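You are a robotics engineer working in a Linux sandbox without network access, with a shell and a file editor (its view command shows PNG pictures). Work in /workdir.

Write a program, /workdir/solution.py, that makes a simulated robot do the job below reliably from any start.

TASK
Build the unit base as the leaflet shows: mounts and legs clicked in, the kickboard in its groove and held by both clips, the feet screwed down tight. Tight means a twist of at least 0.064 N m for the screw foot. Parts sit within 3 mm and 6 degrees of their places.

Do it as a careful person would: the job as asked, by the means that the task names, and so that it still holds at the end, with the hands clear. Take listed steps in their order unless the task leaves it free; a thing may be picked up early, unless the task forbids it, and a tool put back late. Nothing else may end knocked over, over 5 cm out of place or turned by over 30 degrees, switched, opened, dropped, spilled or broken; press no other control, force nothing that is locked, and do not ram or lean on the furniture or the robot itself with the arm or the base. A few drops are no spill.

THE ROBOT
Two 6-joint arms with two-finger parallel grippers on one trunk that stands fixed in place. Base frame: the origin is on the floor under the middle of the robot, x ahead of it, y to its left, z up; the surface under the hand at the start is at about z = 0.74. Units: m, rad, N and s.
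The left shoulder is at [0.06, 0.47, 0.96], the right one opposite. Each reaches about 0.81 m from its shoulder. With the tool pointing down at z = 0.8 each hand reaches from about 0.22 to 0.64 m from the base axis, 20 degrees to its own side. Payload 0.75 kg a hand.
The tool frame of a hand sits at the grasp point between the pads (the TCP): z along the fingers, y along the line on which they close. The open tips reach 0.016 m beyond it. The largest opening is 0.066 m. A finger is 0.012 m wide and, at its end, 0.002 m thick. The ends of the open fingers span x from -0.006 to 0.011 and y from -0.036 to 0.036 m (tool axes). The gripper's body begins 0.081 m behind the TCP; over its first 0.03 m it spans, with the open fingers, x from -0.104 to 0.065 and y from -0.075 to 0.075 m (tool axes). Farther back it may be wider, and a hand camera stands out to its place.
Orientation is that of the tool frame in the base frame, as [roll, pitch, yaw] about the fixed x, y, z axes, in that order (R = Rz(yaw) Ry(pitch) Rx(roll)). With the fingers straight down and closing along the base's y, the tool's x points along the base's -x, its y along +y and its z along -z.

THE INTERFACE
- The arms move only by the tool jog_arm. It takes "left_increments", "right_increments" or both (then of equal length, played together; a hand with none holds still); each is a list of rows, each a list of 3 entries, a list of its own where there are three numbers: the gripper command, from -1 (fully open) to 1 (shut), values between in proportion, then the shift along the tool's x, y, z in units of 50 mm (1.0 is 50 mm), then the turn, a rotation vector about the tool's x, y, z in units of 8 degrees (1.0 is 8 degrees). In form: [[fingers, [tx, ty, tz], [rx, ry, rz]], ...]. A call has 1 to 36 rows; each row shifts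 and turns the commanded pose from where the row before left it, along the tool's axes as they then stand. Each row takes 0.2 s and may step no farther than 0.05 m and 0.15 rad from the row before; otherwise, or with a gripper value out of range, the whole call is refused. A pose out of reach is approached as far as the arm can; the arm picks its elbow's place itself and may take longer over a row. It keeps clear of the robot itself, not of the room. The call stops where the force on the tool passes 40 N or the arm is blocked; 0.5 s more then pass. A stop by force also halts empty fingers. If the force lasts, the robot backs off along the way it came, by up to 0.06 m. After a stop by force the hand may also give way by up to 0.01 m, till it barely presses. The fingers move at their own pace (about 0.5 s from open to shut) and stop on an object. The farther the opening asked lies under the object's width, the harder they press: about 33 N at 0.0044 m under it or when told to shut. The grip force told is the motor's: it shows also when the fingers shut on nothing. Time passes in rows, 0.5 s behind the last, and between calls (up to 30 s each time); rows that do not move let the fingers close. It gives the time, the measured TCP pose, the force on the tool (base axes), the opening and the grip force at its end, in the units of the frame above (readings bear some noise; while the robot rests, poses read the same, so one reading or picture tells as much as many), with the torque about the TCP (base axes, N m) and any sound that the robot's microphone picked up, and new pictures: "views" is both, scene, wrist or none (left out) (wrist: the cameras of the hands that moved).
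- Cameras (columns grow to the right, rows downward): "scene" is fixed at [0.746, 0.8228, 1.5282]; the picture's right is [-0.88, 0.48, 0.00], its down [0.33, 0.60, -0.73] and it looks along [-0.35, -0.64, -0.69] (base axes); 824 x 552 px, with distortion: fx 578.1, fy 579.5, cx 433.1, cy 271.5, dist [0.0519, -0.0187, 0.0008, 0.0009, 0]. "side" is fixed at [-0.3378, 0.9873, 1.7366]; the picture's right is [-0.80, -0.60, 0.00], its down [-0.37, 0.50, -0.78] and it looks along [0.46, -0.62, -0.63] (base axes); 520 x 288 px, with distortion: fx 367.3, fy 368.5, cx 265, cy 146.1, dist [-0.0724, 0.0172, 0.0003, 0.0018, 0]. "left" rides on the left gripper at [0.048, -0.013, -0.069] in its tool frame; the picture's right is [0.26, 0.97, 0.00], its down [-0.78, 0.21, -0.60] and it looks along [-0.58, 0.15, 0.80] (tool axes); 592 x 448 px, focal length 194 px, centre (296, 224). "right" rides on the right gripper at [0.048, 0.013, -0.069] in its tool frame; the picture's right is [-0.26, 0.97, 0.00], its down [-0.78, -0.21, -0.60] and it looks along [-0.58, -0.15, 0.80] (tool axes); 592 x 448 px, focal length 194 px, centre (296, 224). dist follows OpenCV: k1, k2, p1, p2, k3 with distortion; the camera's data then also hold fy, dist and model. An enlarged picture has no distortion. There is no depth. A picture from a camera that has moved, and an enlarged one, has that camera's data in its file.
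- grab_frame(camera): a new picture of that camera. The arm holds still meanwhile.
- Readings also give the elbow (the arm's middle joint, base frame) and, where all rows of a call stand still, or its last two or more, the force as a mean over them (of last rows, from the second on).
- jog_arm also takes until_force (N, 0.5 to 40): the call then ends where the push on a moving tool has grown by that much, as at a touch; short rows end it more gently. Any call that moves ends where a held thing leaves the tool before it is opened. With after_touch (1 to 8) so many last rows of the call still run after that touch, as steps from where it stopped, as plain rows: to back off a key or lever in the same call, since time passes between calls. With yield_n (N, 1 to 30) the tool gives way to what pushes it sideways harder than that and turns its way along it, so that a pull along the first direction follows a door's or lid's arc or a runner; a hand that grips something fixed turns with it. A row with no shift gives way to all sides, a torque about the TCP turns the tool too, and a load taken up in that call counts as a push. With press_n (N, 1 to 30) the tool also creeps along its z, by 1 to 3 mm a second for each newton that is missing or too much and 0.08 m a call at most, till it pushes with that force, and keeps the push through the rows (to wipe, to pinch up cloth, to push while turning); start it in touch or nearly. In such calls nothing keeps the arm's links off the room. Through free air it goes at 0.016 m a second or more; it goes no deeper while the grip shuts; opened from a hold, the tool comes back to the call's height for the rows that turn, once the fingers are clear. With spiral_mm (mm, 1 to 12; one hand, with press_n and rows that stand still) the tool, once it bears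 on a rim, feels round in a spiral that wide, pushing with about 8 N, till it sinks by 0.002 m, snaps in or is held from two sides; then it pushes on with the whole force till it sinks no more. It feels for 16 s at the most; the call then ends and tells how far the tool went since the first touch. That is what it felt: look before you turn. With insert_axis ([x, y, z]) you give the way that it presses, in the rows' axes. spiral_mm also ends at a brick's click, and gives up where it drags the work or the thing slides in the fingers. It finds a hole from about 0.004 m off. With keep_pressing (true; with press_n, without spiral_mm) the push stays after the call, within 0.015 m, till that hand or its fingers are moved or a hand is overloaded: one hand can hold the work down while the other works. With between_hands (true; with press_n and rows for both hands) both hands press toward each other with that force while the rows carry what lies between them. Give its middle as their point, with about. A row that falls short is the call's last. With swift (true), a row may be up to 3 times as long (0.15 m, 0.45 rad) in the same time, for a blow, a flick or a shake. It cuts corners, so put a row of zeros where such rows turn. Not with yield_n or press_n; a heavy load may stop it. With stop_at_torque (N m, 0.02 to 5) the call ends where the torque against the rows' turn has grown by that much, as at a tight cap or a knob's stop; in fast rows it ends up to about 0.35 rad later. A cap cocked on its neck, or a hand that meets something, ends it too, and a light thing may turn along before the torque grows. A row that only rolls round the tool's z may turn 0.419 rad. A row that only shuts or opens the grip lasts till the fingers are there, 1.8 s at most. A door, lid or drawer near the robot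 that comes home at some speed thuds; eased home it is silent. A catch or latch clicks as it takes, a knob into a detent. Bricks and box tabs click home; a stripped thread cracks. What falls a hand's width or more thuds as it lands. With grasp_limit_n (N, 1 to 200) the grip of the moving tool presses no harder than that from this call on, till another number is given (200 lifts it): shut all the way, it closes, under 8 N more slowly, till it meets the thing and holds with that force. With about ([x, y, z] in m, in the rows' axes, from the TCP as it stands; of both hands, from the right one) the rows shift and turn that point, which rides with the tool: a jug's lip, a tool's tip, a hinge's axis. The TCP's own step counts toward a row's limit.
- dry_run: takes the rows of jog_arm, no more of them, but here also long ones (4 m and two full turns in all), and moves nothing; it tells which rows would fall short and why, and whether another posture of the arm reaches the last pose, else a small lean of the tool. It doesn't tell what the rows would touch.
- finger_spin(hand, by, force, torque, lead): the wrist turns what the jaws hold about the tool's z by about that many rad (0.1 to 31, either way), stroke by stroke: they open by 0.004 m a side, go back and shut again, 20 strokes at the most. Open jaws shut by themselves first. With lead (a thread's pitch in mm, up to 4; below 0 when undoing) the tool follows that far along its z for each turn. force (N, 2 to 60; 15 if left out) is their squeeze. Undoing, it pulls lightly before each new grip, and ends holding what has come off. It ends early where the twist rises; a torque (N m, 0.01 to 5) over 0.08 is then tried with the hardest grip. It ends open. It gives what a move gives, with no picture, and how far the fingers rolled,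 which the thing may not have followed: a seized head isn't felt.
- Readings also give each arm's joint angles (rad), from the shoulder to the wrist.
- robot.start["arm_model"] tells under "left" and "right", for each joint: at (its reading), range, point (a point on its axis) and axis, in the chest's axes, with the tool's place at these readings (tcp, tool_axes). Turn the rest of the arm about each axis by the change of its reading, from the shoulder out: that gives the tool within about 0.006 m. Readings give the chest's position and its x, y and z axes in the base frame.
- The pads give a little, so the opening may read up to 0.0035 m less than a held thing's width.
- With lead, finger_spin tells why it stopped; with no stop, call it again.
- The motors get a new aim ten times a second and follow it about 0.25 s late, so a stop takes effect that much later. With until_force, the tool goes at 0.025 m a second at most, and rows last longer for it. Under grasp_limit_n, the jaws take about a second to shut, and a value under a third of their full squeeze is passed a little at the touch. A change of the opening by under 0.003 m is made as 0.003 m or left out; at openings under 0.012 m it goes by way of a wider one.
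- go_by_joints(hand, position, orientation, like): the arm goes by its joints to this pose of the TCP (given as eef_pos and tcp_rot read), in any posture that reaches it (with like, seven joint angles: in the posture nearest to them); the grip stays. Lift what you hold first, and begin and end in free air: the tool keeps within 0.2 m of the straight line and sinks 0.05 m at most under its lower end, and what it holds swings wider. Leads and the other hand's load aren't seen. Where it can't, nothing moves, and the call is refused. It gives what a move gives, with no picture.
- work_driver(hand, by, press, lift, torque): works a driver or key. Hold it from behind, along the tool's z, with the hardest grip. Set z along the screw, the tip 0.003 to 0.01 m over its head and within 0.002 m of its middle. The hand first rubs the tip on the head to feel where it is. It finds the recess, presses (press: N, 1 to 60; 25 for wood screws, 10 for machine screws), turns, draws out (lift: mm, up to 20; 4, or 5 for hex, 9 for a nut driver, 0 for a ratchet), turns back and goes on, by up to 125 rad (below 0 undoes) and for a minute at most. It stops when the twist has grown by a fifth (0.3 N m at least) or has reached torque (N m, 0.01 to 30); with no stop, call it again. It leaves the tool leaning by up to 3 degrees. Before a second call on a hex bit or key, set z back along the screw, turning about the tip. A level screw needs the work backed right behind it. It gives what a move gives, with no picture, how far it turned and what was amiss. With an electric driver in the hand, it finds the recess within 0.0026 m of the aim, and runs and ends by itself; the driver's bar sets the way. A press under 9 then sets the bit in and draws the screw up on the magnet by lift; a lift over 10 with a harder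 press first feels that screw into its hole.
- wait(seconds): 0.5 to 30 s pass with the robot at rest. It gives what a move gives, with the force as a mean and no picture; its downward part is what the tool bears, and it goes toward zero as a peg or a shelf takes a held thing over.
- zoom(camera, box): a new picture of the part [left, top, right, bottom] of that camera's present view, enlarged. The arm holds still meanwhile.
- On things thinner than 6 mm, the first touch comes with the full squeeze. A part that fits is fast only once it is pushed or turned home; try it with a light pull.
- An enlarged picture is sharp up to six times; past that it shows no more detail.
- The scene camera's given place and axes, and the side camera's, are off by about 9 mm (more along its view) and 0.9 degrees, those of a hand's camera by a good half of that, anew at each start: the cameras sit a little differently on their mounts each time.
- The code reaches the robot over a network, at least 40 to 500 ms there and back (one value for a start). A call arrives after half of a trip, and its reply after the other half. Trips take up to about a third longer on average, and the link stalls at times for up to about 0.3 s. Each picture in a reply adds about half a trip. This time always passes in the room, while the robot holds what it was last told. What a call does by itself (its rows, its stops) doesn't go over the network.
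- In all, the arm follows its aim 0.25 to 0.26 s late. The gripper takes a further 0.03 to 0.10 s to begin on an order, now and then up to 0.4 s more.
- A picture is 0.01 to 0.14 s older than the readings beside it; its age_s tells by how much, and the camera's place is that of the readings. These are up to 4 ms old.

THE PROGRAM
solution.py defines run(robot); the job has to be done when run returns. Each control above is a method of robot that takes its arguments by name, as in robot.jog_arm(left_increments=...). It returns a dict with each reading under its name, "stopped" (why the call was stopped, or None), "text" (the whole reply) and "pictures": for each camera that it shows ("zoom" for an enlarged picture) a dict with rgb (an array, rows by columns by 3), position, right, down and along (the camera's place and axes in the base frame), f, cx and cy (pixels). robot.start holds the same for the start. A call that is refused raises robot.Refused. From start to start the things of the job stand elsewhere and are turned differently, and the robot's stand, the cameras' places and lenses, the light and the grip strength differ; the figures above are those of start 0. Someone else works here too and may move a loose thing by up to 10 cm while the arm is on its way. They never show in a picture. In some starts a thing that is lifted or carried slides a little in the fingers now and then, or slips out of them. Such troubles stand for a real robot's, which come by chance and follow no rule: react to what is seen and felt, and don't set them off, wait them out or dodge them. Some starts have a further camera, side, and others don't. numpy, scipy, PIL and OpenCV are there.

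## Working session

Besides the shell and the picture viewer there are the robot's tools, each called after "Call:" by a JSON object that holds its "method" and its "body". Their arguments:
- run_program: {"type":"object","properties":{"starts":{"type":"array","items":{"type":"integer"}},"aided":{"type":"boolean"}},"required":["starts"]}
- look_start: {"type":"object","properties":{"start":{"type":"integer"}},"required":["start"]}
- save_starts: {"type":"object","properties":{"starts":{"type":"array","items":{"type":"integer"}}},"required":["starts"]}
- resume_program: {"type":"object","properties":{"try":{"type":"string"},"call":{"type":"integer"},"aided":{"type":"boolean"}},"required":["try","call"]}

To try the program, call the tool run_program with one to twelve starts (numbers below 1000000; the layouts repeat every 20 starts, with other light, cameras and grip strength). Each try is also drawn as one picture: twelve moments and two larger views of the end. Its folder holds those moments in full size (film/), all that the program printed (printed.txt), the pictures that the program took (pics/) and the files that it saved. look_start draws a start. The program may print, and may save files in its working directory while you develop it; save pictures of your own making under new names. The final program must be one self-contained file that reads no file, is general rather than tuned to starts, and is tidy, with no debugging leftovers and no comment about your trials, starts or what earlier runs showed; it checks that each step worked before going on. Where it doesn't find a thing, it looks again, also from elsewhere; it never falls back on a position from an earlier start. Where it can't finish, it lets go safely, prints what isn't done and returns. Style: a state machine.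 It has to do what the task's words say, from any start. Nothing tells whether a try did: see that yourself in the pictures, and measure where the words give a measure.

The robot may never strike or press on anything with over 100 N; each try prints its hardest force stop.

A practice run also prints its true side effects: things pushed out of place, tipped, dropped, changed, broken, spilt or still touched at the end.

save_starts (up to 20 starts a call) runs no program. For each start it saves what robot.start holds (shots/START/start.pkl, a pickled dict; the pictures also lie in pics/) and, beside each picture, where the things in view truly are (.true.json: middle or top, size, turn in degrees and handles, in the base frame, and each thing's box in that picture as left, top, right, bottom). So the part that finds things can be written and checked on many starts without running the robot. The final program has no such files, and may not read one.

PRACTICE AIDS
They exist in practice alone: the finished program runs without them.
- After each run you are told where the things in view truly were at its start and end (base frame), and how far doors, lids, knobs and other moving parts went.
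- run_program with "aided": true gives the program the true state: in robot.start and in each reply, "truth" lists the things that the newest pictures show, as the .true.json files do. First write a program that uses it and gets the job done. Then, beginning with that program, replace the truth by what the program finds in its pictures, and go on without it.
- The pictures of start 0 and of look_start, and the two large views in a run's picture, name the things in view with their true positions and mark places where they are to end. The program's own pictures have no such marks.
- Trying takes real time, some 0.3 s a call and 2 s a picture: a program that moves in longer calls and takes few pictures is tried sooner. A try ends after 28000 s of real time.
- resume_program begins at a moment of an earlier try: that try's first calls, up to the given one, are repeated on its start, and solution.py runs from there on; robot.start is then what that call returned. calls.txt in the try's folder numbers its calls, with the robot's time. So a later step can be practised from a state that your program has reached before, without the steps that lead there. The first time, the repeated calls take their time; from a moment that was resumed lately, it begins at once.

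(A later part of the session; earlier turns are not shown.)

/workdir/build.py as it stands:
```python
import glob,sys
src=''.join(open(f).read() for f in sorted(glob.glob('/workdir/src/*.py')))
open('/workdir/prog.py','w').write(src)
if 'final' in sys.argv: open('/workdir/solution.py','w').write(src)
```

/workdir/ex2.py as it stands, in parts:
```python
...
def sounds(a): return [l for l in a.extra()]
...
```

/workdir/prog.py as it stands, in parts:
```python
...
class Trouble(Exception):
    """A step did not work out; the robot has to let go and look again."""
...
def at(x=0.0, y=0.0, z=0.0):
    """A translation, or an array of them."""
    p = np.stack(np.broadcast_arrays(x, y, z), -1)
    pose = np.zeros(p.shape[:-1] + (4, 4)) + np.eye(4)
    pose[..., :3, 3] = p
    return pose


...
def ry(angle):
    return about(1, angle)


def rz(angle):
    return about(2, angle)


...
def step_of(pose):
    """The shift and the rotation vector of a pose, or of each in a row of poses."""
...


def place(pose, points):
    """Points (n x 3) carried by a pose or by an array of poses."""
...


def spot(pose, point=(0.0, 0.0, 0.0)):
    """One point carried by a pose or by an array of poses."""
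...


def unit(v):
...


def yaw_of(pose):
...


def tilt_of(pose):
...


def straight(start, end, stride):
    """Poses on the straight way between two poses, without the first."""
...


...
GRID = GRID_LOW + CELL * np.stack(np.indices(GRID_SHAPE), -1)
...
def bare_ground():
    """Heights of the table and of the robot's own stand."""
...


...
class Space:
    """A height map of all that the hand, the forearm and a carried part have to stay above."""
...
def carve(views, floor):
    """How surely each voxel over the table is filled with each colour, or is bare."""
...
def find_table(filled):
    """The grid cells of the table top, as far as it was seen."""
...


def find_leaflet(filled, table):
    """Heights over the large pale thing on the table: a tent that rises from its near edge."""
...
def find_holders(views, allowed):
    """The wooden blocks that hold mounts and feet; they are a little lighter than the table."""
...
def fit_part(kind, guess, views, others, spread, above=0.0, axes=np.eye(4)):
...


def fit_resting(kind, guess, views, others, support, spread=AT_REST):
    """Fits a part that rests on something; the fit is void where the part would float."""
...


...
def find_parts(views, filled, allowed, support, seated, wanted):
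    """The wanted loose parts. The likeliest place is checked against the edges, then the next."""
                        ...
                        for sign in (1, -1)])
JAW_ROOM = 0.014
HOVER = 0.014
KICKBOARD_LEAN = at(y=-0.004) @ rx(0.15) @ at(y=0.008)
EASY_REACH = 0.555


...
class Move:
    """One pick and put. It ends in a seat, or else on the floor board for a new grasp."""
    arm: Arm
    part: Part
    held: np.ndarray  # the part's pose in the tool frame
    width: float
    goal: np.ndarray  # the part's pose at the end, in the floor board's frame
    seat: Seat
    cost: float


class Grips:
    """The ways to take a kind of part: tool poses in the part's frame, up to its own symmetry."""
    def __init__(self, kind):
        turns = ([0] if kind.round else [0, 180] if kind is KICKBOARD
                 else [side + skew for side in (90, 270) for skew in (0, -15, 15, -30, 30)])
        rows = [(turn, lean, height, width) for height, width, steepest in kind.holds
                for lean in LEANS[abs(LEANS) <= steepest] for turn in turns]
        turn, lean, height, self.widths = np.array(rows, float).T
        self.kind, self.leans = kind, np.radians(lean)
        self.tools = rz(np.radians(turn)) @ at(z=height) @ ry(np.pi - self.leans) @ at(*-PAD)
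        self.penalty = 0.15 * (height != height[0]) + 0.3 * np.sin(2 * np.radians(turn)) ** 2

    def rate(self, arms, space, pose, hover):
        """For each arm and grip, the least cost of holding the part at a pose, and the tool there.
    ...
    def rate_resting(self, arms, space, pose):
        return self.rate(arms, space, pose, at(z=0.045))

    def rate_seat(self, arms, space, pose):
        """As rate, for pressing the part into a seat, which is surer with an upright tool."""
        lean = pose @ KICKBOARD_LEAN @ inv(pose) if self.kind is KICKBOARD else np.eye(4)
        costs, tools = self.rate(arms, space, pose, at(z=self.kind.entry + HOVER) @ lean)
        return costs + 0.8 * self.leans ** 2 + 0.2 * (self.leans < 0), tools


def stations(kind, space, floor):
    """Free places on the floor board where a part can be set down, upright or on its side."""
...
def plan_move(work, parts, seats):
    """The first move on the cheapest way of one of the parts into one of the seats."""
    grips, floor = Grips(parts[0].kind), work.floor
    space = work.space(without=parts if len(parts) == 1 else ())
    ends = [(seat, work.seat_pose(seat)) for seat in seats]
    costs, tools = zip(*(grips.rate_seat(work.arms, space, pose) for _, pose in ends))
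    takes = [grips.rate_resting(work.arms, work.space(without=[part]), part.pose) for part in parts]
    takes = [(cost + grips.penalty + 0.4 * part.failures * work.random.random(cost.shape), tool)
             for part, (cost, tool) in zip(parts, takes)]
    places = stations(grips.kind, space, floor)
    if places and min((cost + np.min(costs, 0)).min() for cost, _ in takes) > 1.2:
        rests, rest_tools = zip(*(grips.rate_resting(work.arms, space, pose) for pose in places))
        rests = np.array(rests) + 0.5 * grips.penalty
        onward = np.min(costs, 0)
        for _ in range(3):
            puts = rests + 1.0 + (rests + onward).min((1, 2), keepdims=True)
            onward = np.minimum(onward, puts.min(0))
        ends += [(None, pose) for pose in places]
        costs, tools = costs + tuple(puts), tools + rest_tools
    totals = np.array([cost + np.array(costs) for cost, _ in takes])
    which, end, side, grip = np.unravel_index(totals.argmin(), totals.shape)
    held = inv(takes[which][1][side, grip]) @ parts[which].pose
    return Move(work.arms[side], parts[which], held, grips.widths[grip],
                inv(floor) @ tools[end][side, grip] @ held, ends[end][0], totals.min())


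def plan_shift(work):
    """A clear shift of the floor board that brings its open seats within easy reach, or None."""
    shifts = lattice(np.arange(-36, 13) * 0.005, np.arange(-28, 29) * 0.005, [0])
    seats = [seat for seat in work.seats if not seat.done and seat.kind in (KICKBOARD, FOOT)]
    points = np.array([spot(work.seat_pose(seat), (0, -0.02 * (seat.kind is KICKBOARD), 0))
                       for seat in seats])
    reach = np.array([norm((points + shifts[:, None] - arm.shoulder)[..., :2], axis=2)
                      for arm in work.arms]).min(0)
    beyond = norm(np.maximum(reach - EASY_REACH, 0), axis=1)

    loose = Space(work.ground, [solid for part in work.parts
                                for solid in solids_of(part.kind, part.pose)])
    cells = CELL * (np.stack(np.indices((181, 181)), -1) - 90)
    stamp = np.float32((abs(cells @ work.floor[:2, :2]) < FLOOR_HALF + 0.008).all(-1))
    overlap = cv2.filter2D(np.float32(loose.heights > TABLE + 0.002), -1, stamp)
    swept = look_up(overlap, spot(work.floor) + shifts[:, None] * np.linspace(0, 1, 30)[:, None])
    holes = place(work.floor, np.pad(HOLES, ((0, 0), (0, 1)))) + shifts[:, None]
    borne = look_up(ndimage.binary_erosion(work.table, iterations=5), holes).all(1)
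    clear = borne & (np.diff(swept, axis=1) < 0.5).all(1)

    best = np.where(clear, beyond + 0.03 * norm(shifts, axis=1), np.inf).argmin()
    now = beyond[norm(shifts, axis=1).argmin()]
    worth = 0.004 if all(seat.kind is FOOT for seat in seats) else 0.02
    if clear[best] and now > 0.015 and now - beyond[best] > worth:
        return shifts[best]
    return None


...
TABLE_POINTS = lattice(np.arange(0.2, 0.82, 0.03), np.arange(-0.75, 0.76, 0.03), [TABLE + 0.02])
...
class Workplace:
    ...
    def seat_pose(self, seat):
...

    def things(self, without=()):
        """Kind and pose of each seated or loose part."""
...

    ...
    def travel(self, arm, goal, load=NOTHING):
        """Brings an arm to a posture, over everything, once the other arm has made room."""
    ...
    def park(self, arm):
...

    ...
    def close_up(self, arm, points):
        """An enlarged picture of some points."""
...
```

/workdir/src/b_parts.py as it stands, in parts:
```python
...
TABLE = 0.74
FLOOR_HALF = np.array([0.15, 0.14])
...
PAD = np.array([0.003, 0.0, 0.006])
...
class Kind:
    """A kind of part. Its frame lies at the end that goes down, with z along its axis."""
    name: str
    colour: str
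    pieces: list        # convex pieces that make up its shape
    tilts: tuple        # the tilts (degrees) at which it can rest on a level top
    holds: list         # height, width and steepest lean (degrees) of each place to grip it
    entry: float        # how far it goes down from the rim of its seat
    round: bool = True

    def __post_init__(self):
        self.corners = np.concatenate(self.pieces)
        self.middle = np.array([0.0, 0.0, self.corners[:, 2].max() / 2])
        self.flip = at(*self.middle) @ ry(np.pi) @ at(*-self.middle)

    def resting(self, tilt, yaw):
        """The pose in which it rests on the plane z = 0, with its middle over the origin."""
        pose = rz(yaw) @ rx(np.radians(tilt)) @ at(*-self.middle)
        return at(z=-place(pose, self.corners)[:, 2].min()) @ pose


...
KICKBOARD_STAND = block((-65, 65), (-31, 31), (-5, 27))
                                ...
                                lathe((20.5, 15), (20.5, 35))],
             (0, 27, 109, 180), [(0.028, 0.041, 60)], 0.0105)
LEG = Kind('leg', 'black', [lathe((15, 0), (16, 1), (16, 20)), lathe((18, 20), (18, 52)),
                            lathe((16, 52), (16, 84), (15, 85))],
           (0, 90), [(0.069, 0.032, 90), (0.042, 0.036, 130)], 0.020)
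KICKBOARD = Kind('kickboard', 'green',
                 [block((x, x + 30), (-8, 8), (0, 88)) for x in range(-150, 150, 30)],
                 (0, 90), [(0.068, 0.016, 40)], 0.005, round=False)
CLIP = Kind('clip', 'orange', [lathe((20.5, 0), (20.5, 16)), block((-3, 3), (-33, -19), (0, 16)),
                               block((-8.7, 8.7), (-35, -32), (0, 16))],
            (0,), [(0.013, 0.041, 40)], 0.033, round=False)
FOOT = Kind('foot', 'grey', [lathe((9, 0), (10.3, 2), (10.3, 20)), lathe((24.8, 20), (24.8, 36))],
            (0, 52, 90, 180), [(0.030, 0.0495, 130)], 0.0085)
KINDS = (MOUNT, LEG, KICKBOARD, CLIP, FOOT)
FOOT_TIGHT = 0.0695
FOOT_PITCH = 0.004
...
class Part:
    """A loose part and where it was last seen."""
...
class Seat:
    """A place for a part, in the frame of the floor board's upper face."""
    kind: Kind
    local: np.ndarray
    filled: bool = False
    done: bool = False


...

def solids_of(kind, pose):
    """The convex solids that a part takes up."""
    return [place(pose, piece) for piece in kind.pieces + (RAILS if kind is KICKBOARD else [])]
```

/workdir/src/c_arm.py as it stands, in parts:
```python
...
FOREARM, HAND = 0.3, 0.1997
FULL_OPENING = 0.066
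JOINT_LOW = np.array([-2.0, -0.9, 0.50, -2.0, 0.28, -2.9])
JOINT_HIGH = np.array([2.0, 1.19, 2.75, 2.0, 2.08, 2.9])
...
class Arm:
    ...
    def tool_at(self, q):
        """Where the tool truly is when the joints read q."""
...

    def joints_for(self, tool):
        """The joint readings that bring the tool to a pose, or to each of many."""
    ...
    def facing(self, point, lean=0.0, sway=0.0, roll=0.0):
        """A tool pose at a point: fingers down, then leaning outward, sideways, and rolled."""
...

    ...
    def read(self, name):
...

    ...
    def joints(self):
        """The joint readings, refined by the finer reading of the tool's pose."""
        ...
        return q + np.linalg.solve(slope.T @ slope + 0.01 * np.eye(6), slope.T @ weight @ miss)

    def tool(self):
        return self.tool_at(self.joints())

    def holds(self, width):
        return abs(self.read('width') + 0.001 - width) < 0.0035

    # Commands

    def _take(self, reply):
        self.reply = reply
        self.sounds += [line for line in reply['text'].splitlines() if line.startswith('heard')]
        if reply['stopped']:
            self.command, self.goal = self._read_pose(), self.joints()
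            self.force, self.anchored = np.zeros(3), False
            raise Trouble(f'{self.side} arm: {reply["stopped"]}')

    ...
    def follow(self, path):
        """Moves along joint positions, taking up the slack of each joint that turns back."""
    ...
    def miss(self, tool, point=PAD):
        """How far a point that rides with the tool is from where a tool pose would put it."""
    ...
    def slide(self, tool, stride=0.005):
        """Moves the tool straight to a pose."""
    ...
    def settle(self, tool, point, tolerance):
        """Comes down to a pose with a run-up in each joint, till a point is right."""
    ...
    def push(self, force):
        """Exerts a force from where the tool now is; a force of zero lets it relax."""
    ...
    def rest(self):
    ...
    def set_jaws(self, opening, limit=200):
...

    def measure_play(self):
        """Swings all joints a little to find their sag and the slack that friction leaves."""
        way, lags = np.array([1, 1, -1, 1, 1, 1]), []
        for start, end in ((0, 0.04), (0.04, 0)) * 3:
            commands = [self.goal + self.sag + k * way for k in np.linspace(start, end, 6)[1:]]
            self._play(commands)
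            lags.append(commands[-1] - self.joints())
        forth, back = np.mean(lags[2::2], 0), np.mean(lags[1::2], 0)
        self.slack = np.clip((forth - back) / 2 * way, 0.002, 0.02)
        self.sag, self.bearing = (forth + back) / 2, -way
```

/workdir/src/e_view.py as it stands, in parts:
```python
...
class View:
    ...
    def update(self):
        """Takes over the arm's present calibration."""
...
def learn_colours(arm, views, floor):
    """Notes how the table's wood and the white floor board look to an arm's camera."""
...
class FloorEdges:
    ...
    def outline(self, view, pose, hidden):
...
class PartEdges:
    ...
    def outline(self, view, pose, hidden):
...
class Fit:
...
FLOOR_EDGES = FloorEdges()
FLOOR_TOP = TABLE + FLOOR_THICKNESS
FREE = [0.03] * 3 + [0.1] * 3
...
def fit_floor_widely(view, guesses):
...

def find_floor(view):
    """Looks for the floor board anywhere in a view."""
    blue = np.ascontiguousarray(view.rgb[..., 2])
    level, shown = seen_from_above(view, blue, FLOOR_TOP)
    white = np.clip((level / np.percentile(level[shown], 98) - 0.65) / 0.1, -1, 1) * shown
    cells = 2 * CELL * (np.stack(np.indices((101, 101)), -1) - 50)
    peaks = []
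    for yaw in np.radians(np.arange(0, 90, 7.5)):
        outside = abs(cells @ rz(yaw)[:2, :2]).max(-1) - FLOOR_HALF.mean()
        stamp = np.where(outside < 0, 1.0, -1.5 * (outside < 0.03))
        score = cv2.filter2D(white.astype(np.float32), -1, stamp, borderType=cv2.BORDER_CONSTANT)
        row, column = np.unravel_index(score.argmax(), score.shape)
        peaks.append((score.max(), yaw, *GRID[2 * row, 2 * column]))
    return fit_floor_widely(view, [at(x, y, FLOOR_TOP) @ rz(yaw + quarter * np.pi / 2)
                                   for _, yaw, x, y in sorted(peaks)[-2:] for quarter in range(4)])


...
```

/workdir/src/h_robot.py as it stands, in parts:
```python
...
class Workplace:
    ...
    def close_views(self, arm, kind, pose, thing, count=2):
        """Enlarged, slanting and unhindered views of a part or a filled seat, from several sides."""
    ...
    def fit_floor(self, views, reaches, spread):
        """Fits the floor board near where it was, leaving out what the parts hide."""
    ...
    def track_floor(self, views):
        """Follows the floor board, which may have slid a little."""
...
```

```bash
cd /workdir; cat > src/k_builder.py <<'EOF'


# ------------------------------------------------------------------------- the state machine

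MOST_TROUBLES = 30
LIFT = at(z=0.045)
SEEN_BEFORE = (0.008, 0.008, 0.005, 0.15, 0.15, 0.3)
SEEN_CLOSELY = (0.003, 0.003, 0.001, 0.01, 0.01, 0.03)
IN_THE_JAWS = (0.003, 0.0008, 0.003, 0.015, 0.08, 0.02)
IN_ITS_SEAT = (0.003, 0.003, 0.005, 0.03, 0.03, 0.1)
STROKE = np.linspace(-2.7, 2.7, 39)


def floor_is_sure(fit, matched=200):
    return fit.matched >= matched and fit.share >= 0.75


class Builder(Workplace):
    """Each state is a method that does one step, checks it, and returns the next state."""

    def __init__(self, robot):
        super().__init__(robot)
        self.first_views = []
        self.move = None   # the pick and put that is under way
        self.seat = None   # the filled seat that is being checked or finished
        self.doubt = None  # the place around which parts may have moved
        self.troubles = 0

    def step(self, state):
        try:
            return state()
        except (Trouble, self.robot.Refused) as trouble:
            print(f'{state.__name__}: {trouble}')
            self.troubles += 1
            return (self.recover if self.troubles < MOST_TROUBLES
                    else None if state == self.finish else self.finish)

    # Getting to know the place

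    def make_ready(self):
        """Parks both arms and gets to know their joints."""
        for arm in self.arms:
            arm.sight = self.view(arm)
            self.park(arm)
            arm.measure_play()
        return self.find_floor

    def find_floor(self):
        """Looks for the floor board, first in the middle of the table and then all over it."""
        for reach in (0.2, 0.35, 0.8):
            targets = TABLE_POINTS[norm(TABLE_POINTS[:, :2] - (0.43, 0), axis=1) < reach]
            for arm in (arm for arm in self.arms if not arm.load):
                for view in self.views(arm, targets, 3):
                    if self.spot_floor(view):
                        return self.choose if self.first_views else self.calibrate
        raise Trouble('the floor board is not to be seen')

    def spot_floor(self, view):
        """Whether a view shows the floor board, where it was or anywhere else."""
        before = self.floor
        for anywhere in ([True] if before is None else [False, True]):
            if anywhere:
                self.floor = find_floor(view, before).pose
            fit = self.fit_floor([view], (12, 7, 4, 3), FREE)
            if floor_is_sure(fit, 130 if self.first_views else 200):
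                self.floor = at(*fit.pose[:2, 3], FLOOR_TOP) @ rz(yaw_of(fit.pose))
                return True
        self.floor = before
        return False

    def calibrate(self):
        """Views the floor board from many postures to learn where hands and cameras truly are."""
        sightings = []
        for arm in self.arms:
            first = len(sightings)
            for view in self.views(arm, place(self.floor, FLOOR_EDGES.points), 13, least=0.6):
                fit = fit_floor_widely(view, [self.floor])
                if not floor_is_sure(fit):
                    fit = find_floor(view, self.floor)
                if floor_is_sure(fit):
                    sightings.append((view, view.to_camera @ fit.pose, fit.doubt))
                    self.floor, misses = calibrate(self.arms, sightings, self.floor)
            if len(sightings) - first < 8:
                raise Trouble('too few clear views of the floor board')
        if np.percentile(misses, 85) > 2.5:
            raise Trouble('the views of the floor board disagree')
        self.first_views = [view for view, *_ in sightings]
        for view in self.first_views:
            view.update()
        for arm in self.arms:
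            learn_colours(arm, [view for view in self.first_views if view.arm is arm], self.floor)
        return self.survey

    def survey(self):
        """Looks for the loose parts: around a place in doubt, or else all over the table."""
        centre, radius = (spot(self.floor), 2.0) if self.doubt is None else (self.doubt, 0.17)

        def near(points):
            return norm(points[..., :2] - centre[:2], axis=-1) < radius

        targets, views, self.doubt = TABLE_POINTS[near(TABLE_POINTS)], [], None
        for arm in self.arms[::-1]:
            own = targets[targets[:, 1] * arm.sign > -0.1]
            if len(own) > 0.4 * len(targets):
                views += self.views(arm, own, 10 if radius > 1 else 5)
        filled = carve(views, self.floor)
        if self.table is None:
            self.table = find_table(filled)
            self.ground = Space(np.maximum(bare_ground(), find_leaflet(filled, self.table)),
                                find_holders(self.first_views + views, self.table)).heights
        self.parts = [part for part in self.parts if not near(spot(part.pose))]
        found = find_parts(views, filled, self.table & near(GRID) & (self.ground < 0.8),
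                           self.space(parts=False).heights, self.things(), self.missing())
        self.parts += found
        self.ground = Space(self.ground, [
            place(part.pose, KICKBOARD_STAND) for part in found
            if part.kind is KICKBOARD and tilt_of(part.pose) < 0.2]).heights
        return self.survey if self.missing() and radius < 1 else self.choose

    def missing(self):
        """The kinds of the parts that are neither seated nor known to lie somewhere."""
        kinds = [seat.kind for seat in self.seats if not seat.filled]
        for part in self.parts:
            kinds.remove(part.kind)
        return kinds

    # Deciding

    def open_seats(self):
        """The seats that are not done in the first step of the leaflet that has any."""
        seats = [seat for seat in self.seats if not seat.done]
        return [seat for seat in seats if seat.kind is seats[0].kind]

    def choose(self):
        """Decides what to do next."""
        seats = self.open_seats()
        empty = [seat for seat in seats if not seat.filled]
        if self.move:
            plan_put(self, self.move, empty if self.move.failures < 2 else [])
            return self.carry
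        if self.seat:
            return self.check
        if self.doubt is not None or self.table is None:
            return self.survey
        if not seats:
            return self.finish
        for self.seat in seats:
            if self.seat.filled and self.seat.kind is not FOOT:
                return self.regrip
            if self.seat.filled and plan_screwing(self, self.seat):
                return self.tighten
        self.seat = None
        staged = [part for part in self.parts
                  if (abs(spot(inv(self.floor) @ part.pose)[:2]) < FLOOR_HALF).all()]
        if not staged and plan_drag(self):
            return self.drag_floor
        parts = ([part for part in staged if part.kind is seats[0].kind]
                 or [part for part in self.parts if part.kind is seats[0].kind])
        if not parts or not empty:
            raise Trouble(f'no {seats[0].kind.name} is in sight or in reach')
        self.move = plan_move(self, parts, empty)
        return self.examine

    # Picking and putting

    def examine(self):
        """Looks closely at the chosen part, and plans again from what is seen."""
        part = self.move.part
        kind, self.doubt = part.kind, spot(part.pose)
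        views = self.close_views(self.move.arm, kind, part.pose, part)
        others, support = self.things(without=[part]), self.space(parts=False).heights
        guesses = [part.pose] + [part.pose @ kind.flip] * (kind in (LEG, FOOT))
        fit = max((fit_resting(kind, guess, views, others, support, SEEN_BEFORE)
                   for guess in guesses), key=lambda fit: fit.matched * fit.share)
        if fit.share < 0.65:
            raise Trouble(f'the {kind.name} is not where it was')
        part.pose = fit.pose
        self.move = plan_move(self, [part], [seat for seat in self.open_seats() if not seat.filled])
        return self.pick

    def approach(self, move):
        """Brings the open jaws over a part, and finds the part once more from there."""
        arm, part = move.arm, move.part
        self.travel(arm, arm.joints_for(LIFT @ part.pose @ inv(move.held)))
        arm.set_jaws(move.width + JAW_ROOM)
        view = self.close_up(arm, place(part.pose, part.kind.corners))
        fit = fit_part(part.kind, part.pose, [view], self.things(without=[part, move.seat]),
                       SEEN_CLOSELY, max(part.pose[2, 3], TABLE) if tilt_of(part.pose) < 0.3 else 0)
        if fit.matched > 0 and fit.share < 0.5:
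            raise Trouble(f'the {part.kind.name} is not under the hand')
        part.pose = fit.pose

    def grasp(self, move):
        """Comes down around a part and shuts the jaws on it."""
        arm, tool = move.arm, move.part.pose @ inv(move.held)
        arm.reach(at(z=0.03) @ tool, 0.002, 2)
        if arm.reach(tool, 0.0012) > 0.005:
            raise Trouble(f'the fingers do not get around the {move.part.kind.name}')
        move.held = at(*(tool[:3, :3].T @ arm.miss(tool)) * [1, 0, 1]) @ move.held
        arm.set_jaws(0)
        if not arm.holds(move.width):
            raise Trouble(f'the {move.part.kind.name} is not between the jaws')
        arm.load = solids_of(move.part.kind, move.held)

    def pick(self):
        """Takes the part and lifts it."""
        move = self.move
        self.approach(move)
        self.grasp(move)
        self.parts.remove(move.part)
        self.doubt = None
        move.arm.slide(at(z=0.03) @ move.arm.tool())
        return self.carry

    def tool_for(self, offset):
        """The tool pose that puts the held part at its goal, displaced in the goal's own axes."""
        return self.floor @ self.move.goal @ offset @ inv(self.move.held)

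    def height(self):
        """How far the held part is above its goal."""
        move = self.move
        return (spot(move.arm.tool() @ move.held) - spot(self.floor @ move.goal))[2]

    def see_held(self):
        """Finds how the part lies in the jaws, where it may have slid."""
        move, tool = self.move, self.move.arm.tool()
        kind, guess = move.part.kind, tool @ move.held
        if not move.arm.holds(move.width):
            raise Trouble(f'the {kind.name} has left the jaws')
        view = self.close_up(move.arm, place(guess, kind.corners))
        others = [thing for thing in self.things() if thing[0].colour == kind.colour]
        best = Fit(guess)
        for drop in (0, 0.007, 0.014):
            fit = fit_part(kind, at(z=-drop) @ guess, [view], others, IN_THE_JAWS, axes=tool)
            best = max(best, fit, key=lambda fit: fit.share)
            if best.share > 0.8:
                break
        if best.share > 0.5:
            move.held = inv(tool) @ best.pose
            move.arm.load = solids_of(kind, move.held)
        elif best.matched > 40:
            raise Trouble(f'the {kind.name} is not seen in the jaws')

    def carry(self):
        """Brings the part high over its goal."""
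        move = self.move
        rise = 0.03 + (move.part.kind.entry if move.seat else 0.015)
        self.travel(move.arm, move.arm.joints_for(at(z=rise) @ self.tool_for(np.eye(4))))
        move.arm.rest()
        self.track_floor([self.view(move.arm)])
        return self.aim if move.seat else self.set_down

    def set_down(self):
        """Stands or lays the part on the floor board, to be taken in another way."""
        move = self.move
        self.see_held()
        tool, middle = self.tool_for(np.eye(4)), spot(move.held, move.part.kind.middle)
        move.arm.reach(at(z=0.008) @ tool, 0.0015, 2, middle)
        move.arm.reach(tool, 0.001, 3, middle)
        move.part.pose = at(z=-self.height()) @ move.arm.tool() @ move.held
        self.parts.append(move.part)
        return self.release

    def aim(self):
        """Brings the part's lower end right over the seat."""
        move = self.move
        hover = at(z=move.part.kind.entry + 0.008)
        if move.part.kind is KICKBOARD:
            hover = hover @ KICKBOARD_LEAN
        for tolerance in (0.0005, 0.0007, 0.0009, 0.0012, 0.002):
            self.see_held()
            tool, tip = self.tool_for(hover), spot(move.held)
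            if norm(move.arm.miss(tool, tip) * [1, 1, 0.3]) < tolerance:
                return self.slot_in if move.part.kind is KICKBOARD else self.insert
            move.arm.settle(tool, tip, 0.0005)
        raise Trouble(f'the {move.part.kind.name} does not come over its seat')

    def insert(self):
        """Lowers the part into its seat in short steps; caught on the rim, it is aimed anew."""
        move, kind = self.move, self.move.part.kind
        for height in np.r_[np.arange(kind.entry - 0.007, 0.002, -0.007), 0]:
            move.arm.slide(self.tool_for(at(z=height)), 0.003)
            if self.height() > height + 0.004:
                break
        if self.height() < kind.caught:
            return self.press
        return self.back_out()

    def slot_in(self):
        """Sets the leaning kickboard on the groove's edge, slides it in and rights it."""
        for offset in (at(z=0.001) @ KICKBOARD_LEAN, at(y=-0.007, z=-0.002) @ KICKBOARD_LEAN,
                       at(y=-0.002, z=-0.002), at(z=-0.003)):
            self.move.arm.slide(self.tool_for(offset), 0.0015)
        return self.press if self.height() < KICKBOARD.caught else self.back_out()

    def back_out(self):
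        """Lifts the part off the rim for another try, a little to the side."""
        move = self.move
        move.arm.slide(self.tool_for(at(z=move.part.kind.entry + 0.01)))
        move.tries += 1
        if move.tries % 5 == 0:
            raise Trouble(f'the {move.part.kind.name} does not go in')
        if move.tries % 5 > 1:
            move.goal = move.goal.copy()
            move.goal[:2, 3] = move.seat.local[:2, 3] + self.random.uniform(-0.001, 0.001, 2)
        return self.aim

    def press(self):
        """Presses the part home, harder and harder where it has to snap in."""
        move, seat = self.move, self.move.seat
        seat.filled, self.seat = True, seat
        try:
            for force in (12, 17, 22, 26, 30, 34) if seat.kind.snaps else (8,):
                if not move.arm.has_heard('snap'):
                    move.arm.push(-force * Z)
        except Trouble as stop:
            print(f'press: {stop}')
        seat.snapped = seat.snapped or move.arm.has_heard('snap')
        return self.release

    def release(self):
        """Unloads the arm, opens the jaws and lifts them clear."""
        arm, self.move = self.move.arm, None
        arm.load = []
        arm.let_go()
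        arm.slide(at(z=0.032) @ arm.tool_at(arm.goal))
        return self.choose

    # Finishing a filled seat

    def check(self):
        """Looks at how the part sits in its seat."""
        seat, self.seat = self.seat, None
        kind, arm = seat.kind, self.active or self.nearest_arm(self.seat_pose(seat))
        views = self.close_views(arm, kind, self.seat_pose(seat), seat, 2 if kind is KICKBOARD else 1)
        if kind is KICKBOARD:
            self.track_floor(views)
        fit = self.fit_seated(seat, views)
        seat.seen = inv(self.floor) @ fit.pose
        off = step_of(inv(seat.local) @ seat.seen)
        seat.filled = fit.share > 0.55 and norm(off[:2]) < 0.012
        if not seat.filled:
            self.doubt = spot(fit.pose)
            raise Trouble(f'the {kind.name} is not in its seat')
        seat.checks += 1
        sits = abs(off[2]) < 0.0022 and norm(off[:2]) < 0.0012 + 0.0004 * seat.checks
        seat.done = kind is not FOOT and sits and (seat.snapped or not kind.snaps)
        if seat.checks > 4 and not seat.done and kind is not FOOT:
            raise Trouble(f'the {kind.name} does not go home')
        if kind is KICKBOARD:
            aim_clips(self.seats, seat.seen)
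        return self.choose

    def nearest_arm(self, pose):
        return min(self.arms, key=lambda arm: norm(arm.shoulder - spot(pose)))

    def fit_seated(self, seat, views):
        pose, others = self.seat_pose(seat), self.things(without=[seat])
        above = max(pose[2, 3] + seat.kind.entry * (seat.kind is not CLIP), FLOOR_TOP)
        best = Fit(pose)
        for rise in np.arange(0, seat.kind.entry, 0.008):
            fit = fit_part(seat.kind, pose @ at(z=rise), views, others, IN_ITS_SEAT, above)
            best = max(best, fit, key=lambda fit: fit.share)
            if best.share > 0.85:
                break
        return best

    def regrip(self):
        """Takes hold of a part that is not quite home, and moves it there."""
        seat = self.seat
        self.move = move = plan_hold(self, [seat])
        self.approach(move)
        self.grasp(move)
        off = spot(move.part.pose) - spot(self.seat_pose(seat))
        tool = at(*-off * [1, 1, 0]) @ move.arm.tool()
        move.arm.reach(tool, 0.0005, 4)
        move.arm.sounds.clear()
        return self.press

    def tighten(self):
        """Screws a foot down in strokes, with a grip so light that it slips once the foot is tight."""
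        seat = self.seat
        arm = plan_screwing(self, seat)
        self.travel(arm, screwing_posture(arm, at(z=0.03) @ self.floor @ seat.seen))
        arm.set_jaws(FULL_OPENING)
        self.track_floor([self.view(arm)])
        for _ in range(9):
            foot = self.floor @ seat.local @ at(z=seat.seen[2, 3] - seat.local[2, 3])
            start = screwing_posture(arm, foot)
            arm.roll(STROKE[0])
            arm.reach(arm.tool_at(start), 0.001, point=np.zeros(3))
            arm.set_jaws(0, limit=10)
            if not arm.holds(FOOT.holds[0][1]):
                raise Trouble('the foot is not between the jaws')
            sink = min(FOOT_PITCH * np.ptp(STROKE) / 2 / np.pi, seat.seen[2, 3] - FOOT_TIGHT) + 0.001
            path = arm.joints_for(at(z=np.linspace(0, -sink, len(STROKE))) @ arm.tool_at(arm.goal))
            arm.follow(np.c_[path[:, :5], STROKE])
            twist = arm.read('wrist_torque')[2]
            arm.let_go()
            before = seat.seen[2, 3]
            fit = fit_part(FOOT, foot @ at(z=-sink / 2), [self.close_up(arm, place(foot, FOOT.corners))],
                           [], IN_ITS_SEAT, FLOOR_TOP + 0.0895)
            if fit.share < 0.5:
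                raise Trouble('the foot is not seen on its leg')
            seat.seen = inv(self.floor) @ fit.pose
            print('  stroke', round(twist, 2), (spot(seat.seen) * 1e3).round(1), round(fit.share, 2))
            if seat.seen[2, 3] < FOOT_TIGHT + 0.0015 and before - seat.seen[2, 3] < 0.001:
                seat.done, self.seat = True, None
                arm.slide(at(z=0.025) @ arm.tool_at(arm.goal))
                return self.choose
        raise Trouble('the foot does not come tight')

    def drag_floor(self):
        """Drags the floor board by a seated part, to bring the open seats within reach."""
        move, shift = plan_drag(self)
        arm = move.arm
        self.approach(move)
        self.grasp(move)
        arm.load, start = [], arm.tool()
        arm.force = 10 * unit(shift)
        for tool in straight(start, at(*shift) @ start, 0.015):
            arm.reach(tool, 0.004, 2)
        self.floor = at(*(spot(arm.tool(), PAD) - spot(start, PAD)) * [1, 1, 0]) @ self.floor
        arm.trim = np.zeros(6)
        arm.let_go()
        arm.slide(at(z=0.032) @ arm.tool_at(arm.goal))
        return self.find_floor

    # Trouble and the end

    def recover(self):
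        """Gets the hand clear after trouble, and notes what has to be looked at again."""
        arm, move = self.active, self.move
        if move:
            move.failures += 1
            move.part.failures += 1
            if move.arm.load and not move.arm.holds(move.width):
                self.doubt, self.seat = spot(move.arm.tool()), move.seat
                move.arm.load = []
            if not move.arm.load or self.seat:
                self.move, move.arm.load = None, []
        if arm and arm.load:
            arm.push(np.zeros(3))
        elif arm:
            arm.let_go()
        if arm:
            self.park(arm)
        return self.find_floor if self.arms[-1].sight else self.make_ready

    def finish(self):
        """Sets down what is still held, parks the arms and tells what is left to do."""
        if self.move and self.move.arm.load:
            plan_put(self, self.move, [])
            for state in (self.carry, self.set_down, self.release):
                state()
        if self.active:
            self.active.let_go()
            self.park(self.active)
        return None


def run(robot):
    builder = Builder(robot)
    state = builder.make_ready
    while state:
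        state = builder.step(state)
    left = [seat.kind.name for seat in builder.seats if not seat.done]
    print('Not done: ' + ', '.join(left) if left else 'The unit base is built.')
EOF
python3 - <<'EOF'
def sub(f,a,b,n=1):
    s=open(f).read();assert s.count(a)>=1,(f,a);open(f,'w').write(s.replace(a,b) if n==0 else s.replace(a,b,n))
b='src/b_parts.py'
sub(b,"    round: bool = True\n","    caught: float       # higher than this over its seat, it has caught on a rim\n    snaps: bool = False\n    round: bool = True\n")
sub(b,"[(0.028, 0.041, 60)], 0.0105)","[(0.028, 0.041, 60)], 0.0105, 0.008, snaps=True)")
sub(b,"(0.042, 0.036, 130)], 0.020)","(0.042, 0.036, 130)], 0.020, 0.015, snaps=True)")
sub(b,"0.005, round=False)","0.005, 0.003, round=False)")
sub(b,"0.033, round=False)","0.033, 0.015, round=False)")
sub(b,"130)], 0.0085)","130)], 0.0085, 0.004)")
sub(b,"    filled: bool = False\n    done: bool = False\n","    seen: np.ndarray = None  # where its part was last seen to sit\n    filled: bool = False\n    snapped: bool = False\n    done: bool = False\n    checks: int = 0\n")
sub(b,"def solids_of(",'''def aim_clips(seats, kickboard):
    """Turns the clips' seats so that their tabs point at the rails of the seated kickboard."""
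    for seat in (seat for seat in seats if seat.kind is CLIP):
        hole = spot(seat.local)
        way = spot(kickboard, (hole[0], 0.0105, 0.06)) - hole
        seat.local = at(*hole) @ rz(np.arctan2(way[0], -way[1]))


def solids_of(''')
c='src/c_arm.py'
sub(c,"    # Commands\n",'''    def has_heard(self, sound):
        return any(sound in line for line in self.sounds)

    # Commands
''')
sub(c,"    def measure_play(self):",'''    def let_go(self):
        """Unloads the arm, so that it does not spring away, and opens the jaws."""
        self.push(np.zeros(3))
        self.set_jaws(min(self.read('width') + JAW_ROOM + 0.004, FULL_OPENING))

    def roll(self, angle):
        """Turns the last joint alone, to an angle."""
        self.follow(np.linspace(self.goal, np.r_[self.goal[:5], angle], 40)[1:]
                    if abs(angle - self.goal[5]) > 0.5 else [np.r_[self.goal[:5], angle]])

    def measure_play(self):''')
sub(c,"FULL_OPENING = 0.066\n","FULL_OPENING, JAW_ROOM = 0.066, 0.014\n")
e='src/e_view.py'
sub(e,'''def find_floor(view):
    """Looks for the floor board anywhere in a view."""''','''def find_floor(view, before):
    """Looks for the floor board anywhere in a view, turned about as before where that is known."""''')
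sub(e,'''    return fit_floor_widely(view, [at(x, y, FLOOR_TOP) @ rz(yaw + quarter * np.pi / 2)
                                   for _, yaw, x, y in sorted(peaks)[-2:] for quarter in range(4)])''','''    guesses = [at(x, y, FLOOR_TOP) @ rz(yaw + quarter * np.pi / 2)
               for _, yaw, x, y in sorted(peaks)[-2:] for quarter in range(4)]
    return fit_floor_widely(view, [guess for guess in guesses
                                   if before is None or guess[:3, 0] @ before[:3, 0] > 0.7])''')
g='src/g_plan.py'
sub(g,"JAW_ROOM = 0.014\n","")
sub(g,"    cost: float\n","    tries: int = 0\n    failures: int = 0\n")
sub(g,'''        self.kind, self.leans = kind, np.radians(lean)
        self.tools = rz(np.radians(turn)) @ at(z=height) @ ry(np.pi - self.leans) @ at(*-PAD)''','''        self.kind = kind
        self.tools = rz(np.radians(turn)) @ at(z=height) @ ry(np.radians(180 - lean)) @ at(*-PAD)''')
sub(g,"        return costs + 0.8 * self.leans ** 2 + 0.2 * (self.leans < 0), tools","        return costs + 1.7 * (1 + tools[..., 2, 2]) + 0.2 * (tools[..., 2, 0] > 0.05), tools")
sub(g,'''    held = inv(takes[which][1][side, grip]) @ parts[which].pose
    return Move(work.arms[side], parts[which], held, grips.widths[grip],
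                inv(floor) @ tools[end][side, grip] @ held, ends[end][0], totals.min())
''','''    if np.isinf(totals.min()):
        raise Trouble(f'there is no way to take a {grips.kind.name} to its seat')
    held = inv(takes[which][1][side, grip]) @ parts[which].pose
    return Move(work.arms[side], parts[which], held, grips.widths[grip],
                inv(floor) @ tools[end][side, grip] @ held, ends[end][0])


def plan_put(work, move, seats):
    """Gives the part in hand a new goal: a seat, else a free place, else where it came from."""
    grips, space, arms = Grips(move.part.kind), work.space(), [move.arm]
    grips.tools, grips.widths = inv(move.held)[None], np.array([move.width])
    options = [(0, seat, grips.rate_seat(arms, space, work.seat_pose(seat))) for seat in seats]
    options += [(5, None, grips.rate_resting(arms, space, pose))
                for pose in stations(grips.kind, space, work.floor)]
    options += [(20, None, (np.zeros((1, 1)), (move.part.pose @ grips.tools)[None]))]
    _, move.seat, (_, tools) = min(options, key=lambda option: option[0] + option[2][0].item())
    move.goal = inv(work.floor) @ tools[0, 0] @ move.held


def plan_hold(work, seats, shift=np.zeros(3)):
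    """The best way to take hold of the part in one of some seats, and to keep it over a shift."""
    options = []
    for seat in seats:
        grips, pose = Grips(seat.kind), work.floor @ (seat.local if seat.done else seat.seen)
        costs, tools = grips.rate(work.arms, work.space(without=[seat]), pose, at(*shift, ) @ LIFT)
        costs += grips.penalty + 2 * (1 + tools[..., 2, 2])
        side, grip = np.unravel_index(costs.argmin(), costs.shape)
        lever = spot(pose) - spot(work.floor)
        options.append((costs.min() + 8 * norm(np.cross(lever, unit(shift))[2]) - 3 * lever @ unit(shift),
                        Move(work.arms[side], Part(seat.kind, pose), inv(tools[side, grip]) @ pose,
                             grips.widths[grip], seat.local, seat)))
    cost, move = min(options, key=lambda option: option[0], default=(np.inf, None))
    return move if np.isfinite(cost) else None


def screwing_posture(arm, foot):
    """The posture at the start of a stroke: the tool's axis on that of an upright foot."""
    return np.r_[arm.joints_for(arm.facing(spot(foot) + (FOOT.holds[0][0] + PAD[2]) * Z))[:5], STROKE[0]]


def plan_screwing(work, seat):
    """The arm that can turn the foot in a seat, or None."""
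    def strain(arm):
        return arm.strain(screwing_posture(arm, at(z=0.02) @ work.floor @ seat.local))
    arm = min(work.arms, key=strain)
    return arm if np.isfinite(strain(arm)) else None
''')
sub(g,"HOVER = 0.014\n","HOVER = 0.02\nLIFT = at(z=0.045)\nSTROKE = np.linspace(-2.7, 2.7, 39)\n")
sub(g,"at(z=0.045))","LIFT)") if False else None
s=open(g).read();s=s.replace("return self.rate(arms, space, pose, at(z=0.045))","return self.rate(arms, space, pose, LIFT)").replace("at(*shift, )","at(*shift)");open(g,'w').write(s)
sub('src/k_builder.py',"LIFT = at(z=0.045)\n","");sub('src/k_builder.py',"STROKE = np.linspace(-2.7, 2.7, 39)\n","")
sub(g,"EASY_REACH = 0.555\n","")
sub(g,'''    beyond = norm(np.maximum(reach - EASY_REACH, 0), axis=1)
''','''    only_feet = all(seat.kind is FOOT for seat in seats)
    easy_reach, nearest, worth = (0.555, 0.325, 0.004) if only_feet else (0.6, 0.345, 0.02)
    beyond = norm(np.maximum(reach - easy_reach, 0), axis=1)
''')
sub(g,"    clear = borne & (np.diff(swept, axis=1) < 0.5).all(1)\n","    clear = (borne & (np.diff(swept, axis=1) < 0.5).all(1)\n             & (work.floor[0, 3] + shifts[:, 0] > nearest))\n")
sub(g,"    worth = 0.004 if all(seat.kind is FOOT for seat in seats) else 0.02\n","")
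open(g,'a').write('''

def plan_drag(work):
    """A hold on a bare mount or leg and the next stretch to drag the floor board, or None."""
    tops = {tuple(seat.local[:2, 3]): seat for seat in work.seats if seat.filled}
    handles = [seat for seat in tops.values() if seat.done and seat.kind.snaps]
    shift = plan_shift(work) if handles else None
    if shift is None:
        return None
    shift = shift / np.ceil(norm(shift) / 0.07)
    move = plan_hold(work, handles, shift)
    return move and (move, shift)
''')
EOF
python3 build.py; python3 -c "import prog"
cat > solution.py <<'EOF'
import sys; sys.path.insert(0,'/workdir')
from dev.wrap import run
EOF
cat > dev/wrap.py <<'EOF'
"""Development wrapper: logs, debug pictures, state pickles for resuming."""
import sys,os,json,pickle,time,io,traceback
os.environ['OMP_NUM_THREADS']='1'
sys.path.insert(0,'/workdir')
import importlib.util
import prog
from prog import *
np.set_printoptions(precision=2,suppress=True,linewidth=200)
LOG=None
def log(*a):
    print(*a,file=LOG,flush=True)
class Proxy:
    def __init__(s,r,n=0): s.r=r;s.n=n;s.start=r.start;s.Refused=r.Refused;s.t=r.start.get('time_s',0)
    def __getattr__(s,k):
        if k.startswith('__'): raise AttributeError(k)
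        f=getattr(s.r,k)
        def g(**kw):
            try: out=f(**kw)
            except s.Refused as e:
                s.n+=1;log('   REFUSED',k,str(e)[:200]);raise
            s.n+=1;s.t=out.get('time_s',s.t)
            ex=[l for l in out['text'].splitlines() if l.startswith('heard')]
            if ex or out.get('stopped'): log('   *',s.n,ex,out.get('stopped'))
            return out
        return g
class P(pickle.Pickler):
    def persistent_id(s,o): return 'robot' if isinstance(o,Proxy) else None
def dump(b,state,px):
    fv=b.first_views;b.first_views=fv[:1]
    for v in fv[:1]+[a.sight for a in b.arms if a.sight]: v.classes=None
    f=io.BytesIO();P(f).dump((b,state.__name__));b.first_views=fv
    import zlib
    open(f'st_{px.n:04d}.pz','wb').write(zlib.compress(f.getvalue(),1))
def load(path,px):
    import zlib
    class U(pickle.Unpickler):
        def persistent_load(s,o): return px
    return U(io.BytesIO(zlib.decompress(open(path,'rb').read()))).load()
def picture(views,model,pose,masks,guess,name):
    ims=[]
    for v,m in zip(views,masks or [v.hidden for v in views]):
        im=np.ascontiguousarray(255*(v.rgb[:,:,::-1]/255)**.7).astype(np.uint8);cv2.drawContours(im,cv2.findContours(m,1,1)[0],-1,(255,100,0),1)
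        for T,c in((guess,(0,0,255)),(pose,(0,255,0))):
            for u in model.outline(v,T,m)[1]:cv2.circle(im,tuple(np.round(u).astype(int)),1,c,-1)
        ims.append(cv2.resize(im,(592,448),interpolation=cv2.INTER_AREA))
    cv2.imwrite(name,np.hstack(ims),[1,80])
def instrument(px,cur):
    fe=prog.fit_edges;k=[0]
    def fit_edges(model,views,guess,spread,reaches,masks=None,axes=np.eye(4)):
        f=fe(model,views,guess,spread,reaches,masks,axes)
        if cur[0] not in('survey','calibrate','make_ready') and not(cur[0]=='find_floor' and reaches[0]>30):
            k[0]+=1;n=getattr(getattr(model,'kind',None),'name','floor');name=f'f{px.n:04d}_{k[0]%100:02d}_{cur[0]}_{n}.jpg'
            pv=at(*model.pivot);d=step_of(inv(guess@pv)@f.pose@pv)
            log('   fit',name[:-4],f.matched,'%.2f'%f.share,'d',(d[:3]*1e3).round(1),np.degrees(d[3:]).round(1))
            picture(views,model,f.pose,masks,guess,name)
        return f
    prog.fit_edges=fit_edges
    def wrap(name,text):
        f=getattr(Arm,name)
        def g(s,*a,**kw):
            n=px.n;r=f(s,*a,**kw);log('   '+name,text(s,r,*a,**kw),'calls',px.n-n);return r
        setattr(Arm,name,g)
    wrap('reach',lambda s,r,tool,tolerance,tries=3,point=PAD:f'{s.miss(tool,point)*1e3}')
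    wrap('settle',lambda s,r,tool,point,tol:f'{s.miss(tool,point)*1e3} trim {s.trim*1e3}')
    wrap('push',lambda s,r,f:f'{np.array(f)} p {spot(s.tool(),PAD)*1e3} F {s.read("ft_force")}')
    wrap('set_jaws',lambda s,r,o,limit=200:f'{o:.4f} -> {s.read("width")} {s.read("finger_force")}')
    h=Builder.height
    def height(s):
        r=h(s);m=s.move;log('   height %.1f'%(r*1e3),'xy',(spot(inv(m.seat.local if m.seat else m.goal)@inv(s.floor)@m.arm.tool()@m.held)[:2]*1e3).round(1),'F',m.arm.read('ft_force'));return r
    Builder.height=height
def run(robot):
    global LOG
    LOG=open('log.txt','w');cur=['']
    cfg=json.load(open('/workdir/dev/cfg.json'))
    if robot.start.get('time_s',0)>0:
        px=Proxy(robot,cfg['call']);b,name=load(f"/workdir/runs/{cfg['try']}/st_{cfg['call']:04d}.pz",px);state=getattr(b,cfg.get('state') or name)
    else:
        px=Proxy(robot);b=Builder(px);state=b.make_ready
    instrument(px,cur);prog.print=lambda *a:log('!!' if not str(a[0]).startswith(' ') else '',*a)
    t0=time.time();c0=time.process_time();last=-1;n=0
    while state:
        cur[0]=state.__name__;m=b.move;info=''
        if m and cur[0] in('examine','pick','carry'):
            lean=lambda T:np.degrees(np.arccos(np.clip(-T[2,2],-1,1)))
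            info='%s %s at %s tilt %d lean %d/%d w %.3f -> %s'%(m.arm.side,m.part.kind.name,(spot(m.part.pose)*1e3).round(0),np.degrees(tilt_of(m.part.pose)),lean(m.part.pose@inv(m.held)),lean(m.goal@inv(m.held)),m.width,('seat' if m.seat else 'station tilt %d'%np.degrees(tilt_of(m.goal)))+str((spot(m.goal)*1e3).round(0)))
        log(f'[{px.n} t{px.t:.0f} r{time.time()-t0:.0f} c{time.process_time()-c0:.0f}]',cur[0],info)
        if px.n!=last and b.table is not None and cur[0] in('choose','pick','carry','aim','recover'): dump(b,state,px);last=px.n
        if cfg.get('until') and eval(cfg['until'],dict(b=b,px=px,name=cur[0],n=n,done=sum(s.done for s in b.seats))): break
        try: state=b.step(state)
        except Exception:
            log(traceback.format_exc());print(traceback.format_exc()[-600:]);break
        if cur[0]=='survey':
            for p in b.parts: log('   part',p.kind.name,(spot(p.pose,p.kind.middle)*1e3).round(0),int(np.degrees(tilt_of(p.pose))))
            log('   missing',[k.name for k in b.missing()])
        if cur[0] in('find_floor','calibrate') and b.floor is not None: log('   floor',(spot(b.floor)*1e3).round(1),np.degrees(yaw_of(b.floor)).round(1))
        n+=1
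    s=f'done {sum(s.done for s in b.seats)}/15 troubles {b.troubles} calls {px.n} t {px.t:.0f} real {time.time()-t0:.0f} cpu {time.process_time()-c0:.0f}'
    log(s);print(s)
EOF
echo '{"until":"done>=2 or b.troubles>2"}' > dev/cfg.json; python3 -c "import solution"
```

```text
(no output)
```

```bash
cd /workdir; python3 - <<'EOF'
def sub(f,a,b,n=1):
    s=open(f).read();assert s.count(a)>=1,(f,a);open(f,'w').write(s.replace(a,b) if n==0 else s.replace(a,b,n))
k='src/k_builder.py'
sub(k,"        move.arm.sounds.clear()\n","")
sub(k,"        arm.load = solids_of(move.part.kind, move.held)\n\n    def pick","        arm.load, arm.sounds = solids_of(move.part.kind, move.held), []\n\n    def pick")
EOF
python3 build.py
echo '{"until":"done>=5 or b.troubles>2"}' > dev/cfg.json
```

```text
(no output)
```

Call:
{"method": "run_program", "body": {"starts": [0]}}

```text
start 0: the program ran to its end; ended at 686 s after 379 calls; force stops 0; side effects: lg socket is still touched; picture: runs/023_start0/film.png
truly, at the start (base frame, m): unit floor middle [0.391, 0.105, 0.749], turned -90.0 degrees; kickboard middle [0.398, 0.316, 0.789], turned 178.0 degrees; kickboard clip middle [0.386, 0.453, 0.748], turned -15.0 degrees; kickboard clip middle [0.259, 0.396, 0.748], turned 172.0 degrees; leg mount middle [0.365, 0.593, 0.757], turned 29.0 degrees; unit leg middle [0.261, -0.11, 0.758], turned -125.0 degrees; screw foot middle [0.609, -0.205, 0.758], turned 141.0 degrees; leg mount middle [0.478, 0.414, 0.764], turned -92.0 degrees; unit leg middle [0.366, -0.128, 0.782], turned -105.0 degrees; screw foot middle [0.519, -0.376, 0.758], turned 63.0 degrees; leg mount middle [0.567, 0.496, 0.764], turned -92.0 degrees; unit leg middle [0.467, -0.109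, 0.758], turned -126.0 degrees; screw foot middle [0.301, -0.334, 0.758], turned -62.0 degrees; leg mount middle [0.564, 0.41, 0.764], turned -92.0 degrees; unit leg middle [0.586, -0.113, 0.758], turned 15.0 degrees; screw foot middle [0.294, -0.255, 0.758], turned -175.0 degrees
truly, at the end (base frame, m): unit floor middle [0.364, 0.127, 0.749], turned -90.0 degrees; kickboard middle [0.398, 0.316, 0.789], turned 178.0 degrees; kickboard clip middle [0.386, 0.453, 0.748], turned -15.0 degrees; kickboard clip middle [0.259, 0.396, 0.748], turned 172.0 degrees; leg mount middle [0.296, 0.227, 0.765], turned -47.0 degrees; unit leg middle [0.261, -0.11, 0.758], turned -125.0 degrees; screw foot middle [0.609, -0.205, 0.758], turned 141.0 degrees; leg mount middle [0.297, 0.027, 0.765], turned -145.0 degrees; unit leg middle [0.366, -0.128, 0.782], turned -105.0 degrees; screw foot middle [0.519, -0.376, 0.758], turned 63.0 degrees; leg mount middle [0.455, 0.224, 0.804], turned -114.0 degrees; unit leg middle [0.467, -0.109, 0.758], turned -126.0 degrees; screw foot middle [0.301, -0.334, 0.758], turned -62.0 degrees; leg mount middle [0.56, 0.41, 0.764], turned -92.0 degrees; unit leg middle [0.586, -0.113, 0.758], turned 15.0 degrees; screw foot middle [0.294, -0.255, 0.758], turned -175.0 degrees
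done 2/15 troubles 3 calls 379 t 686 real 566 cpu 65
```

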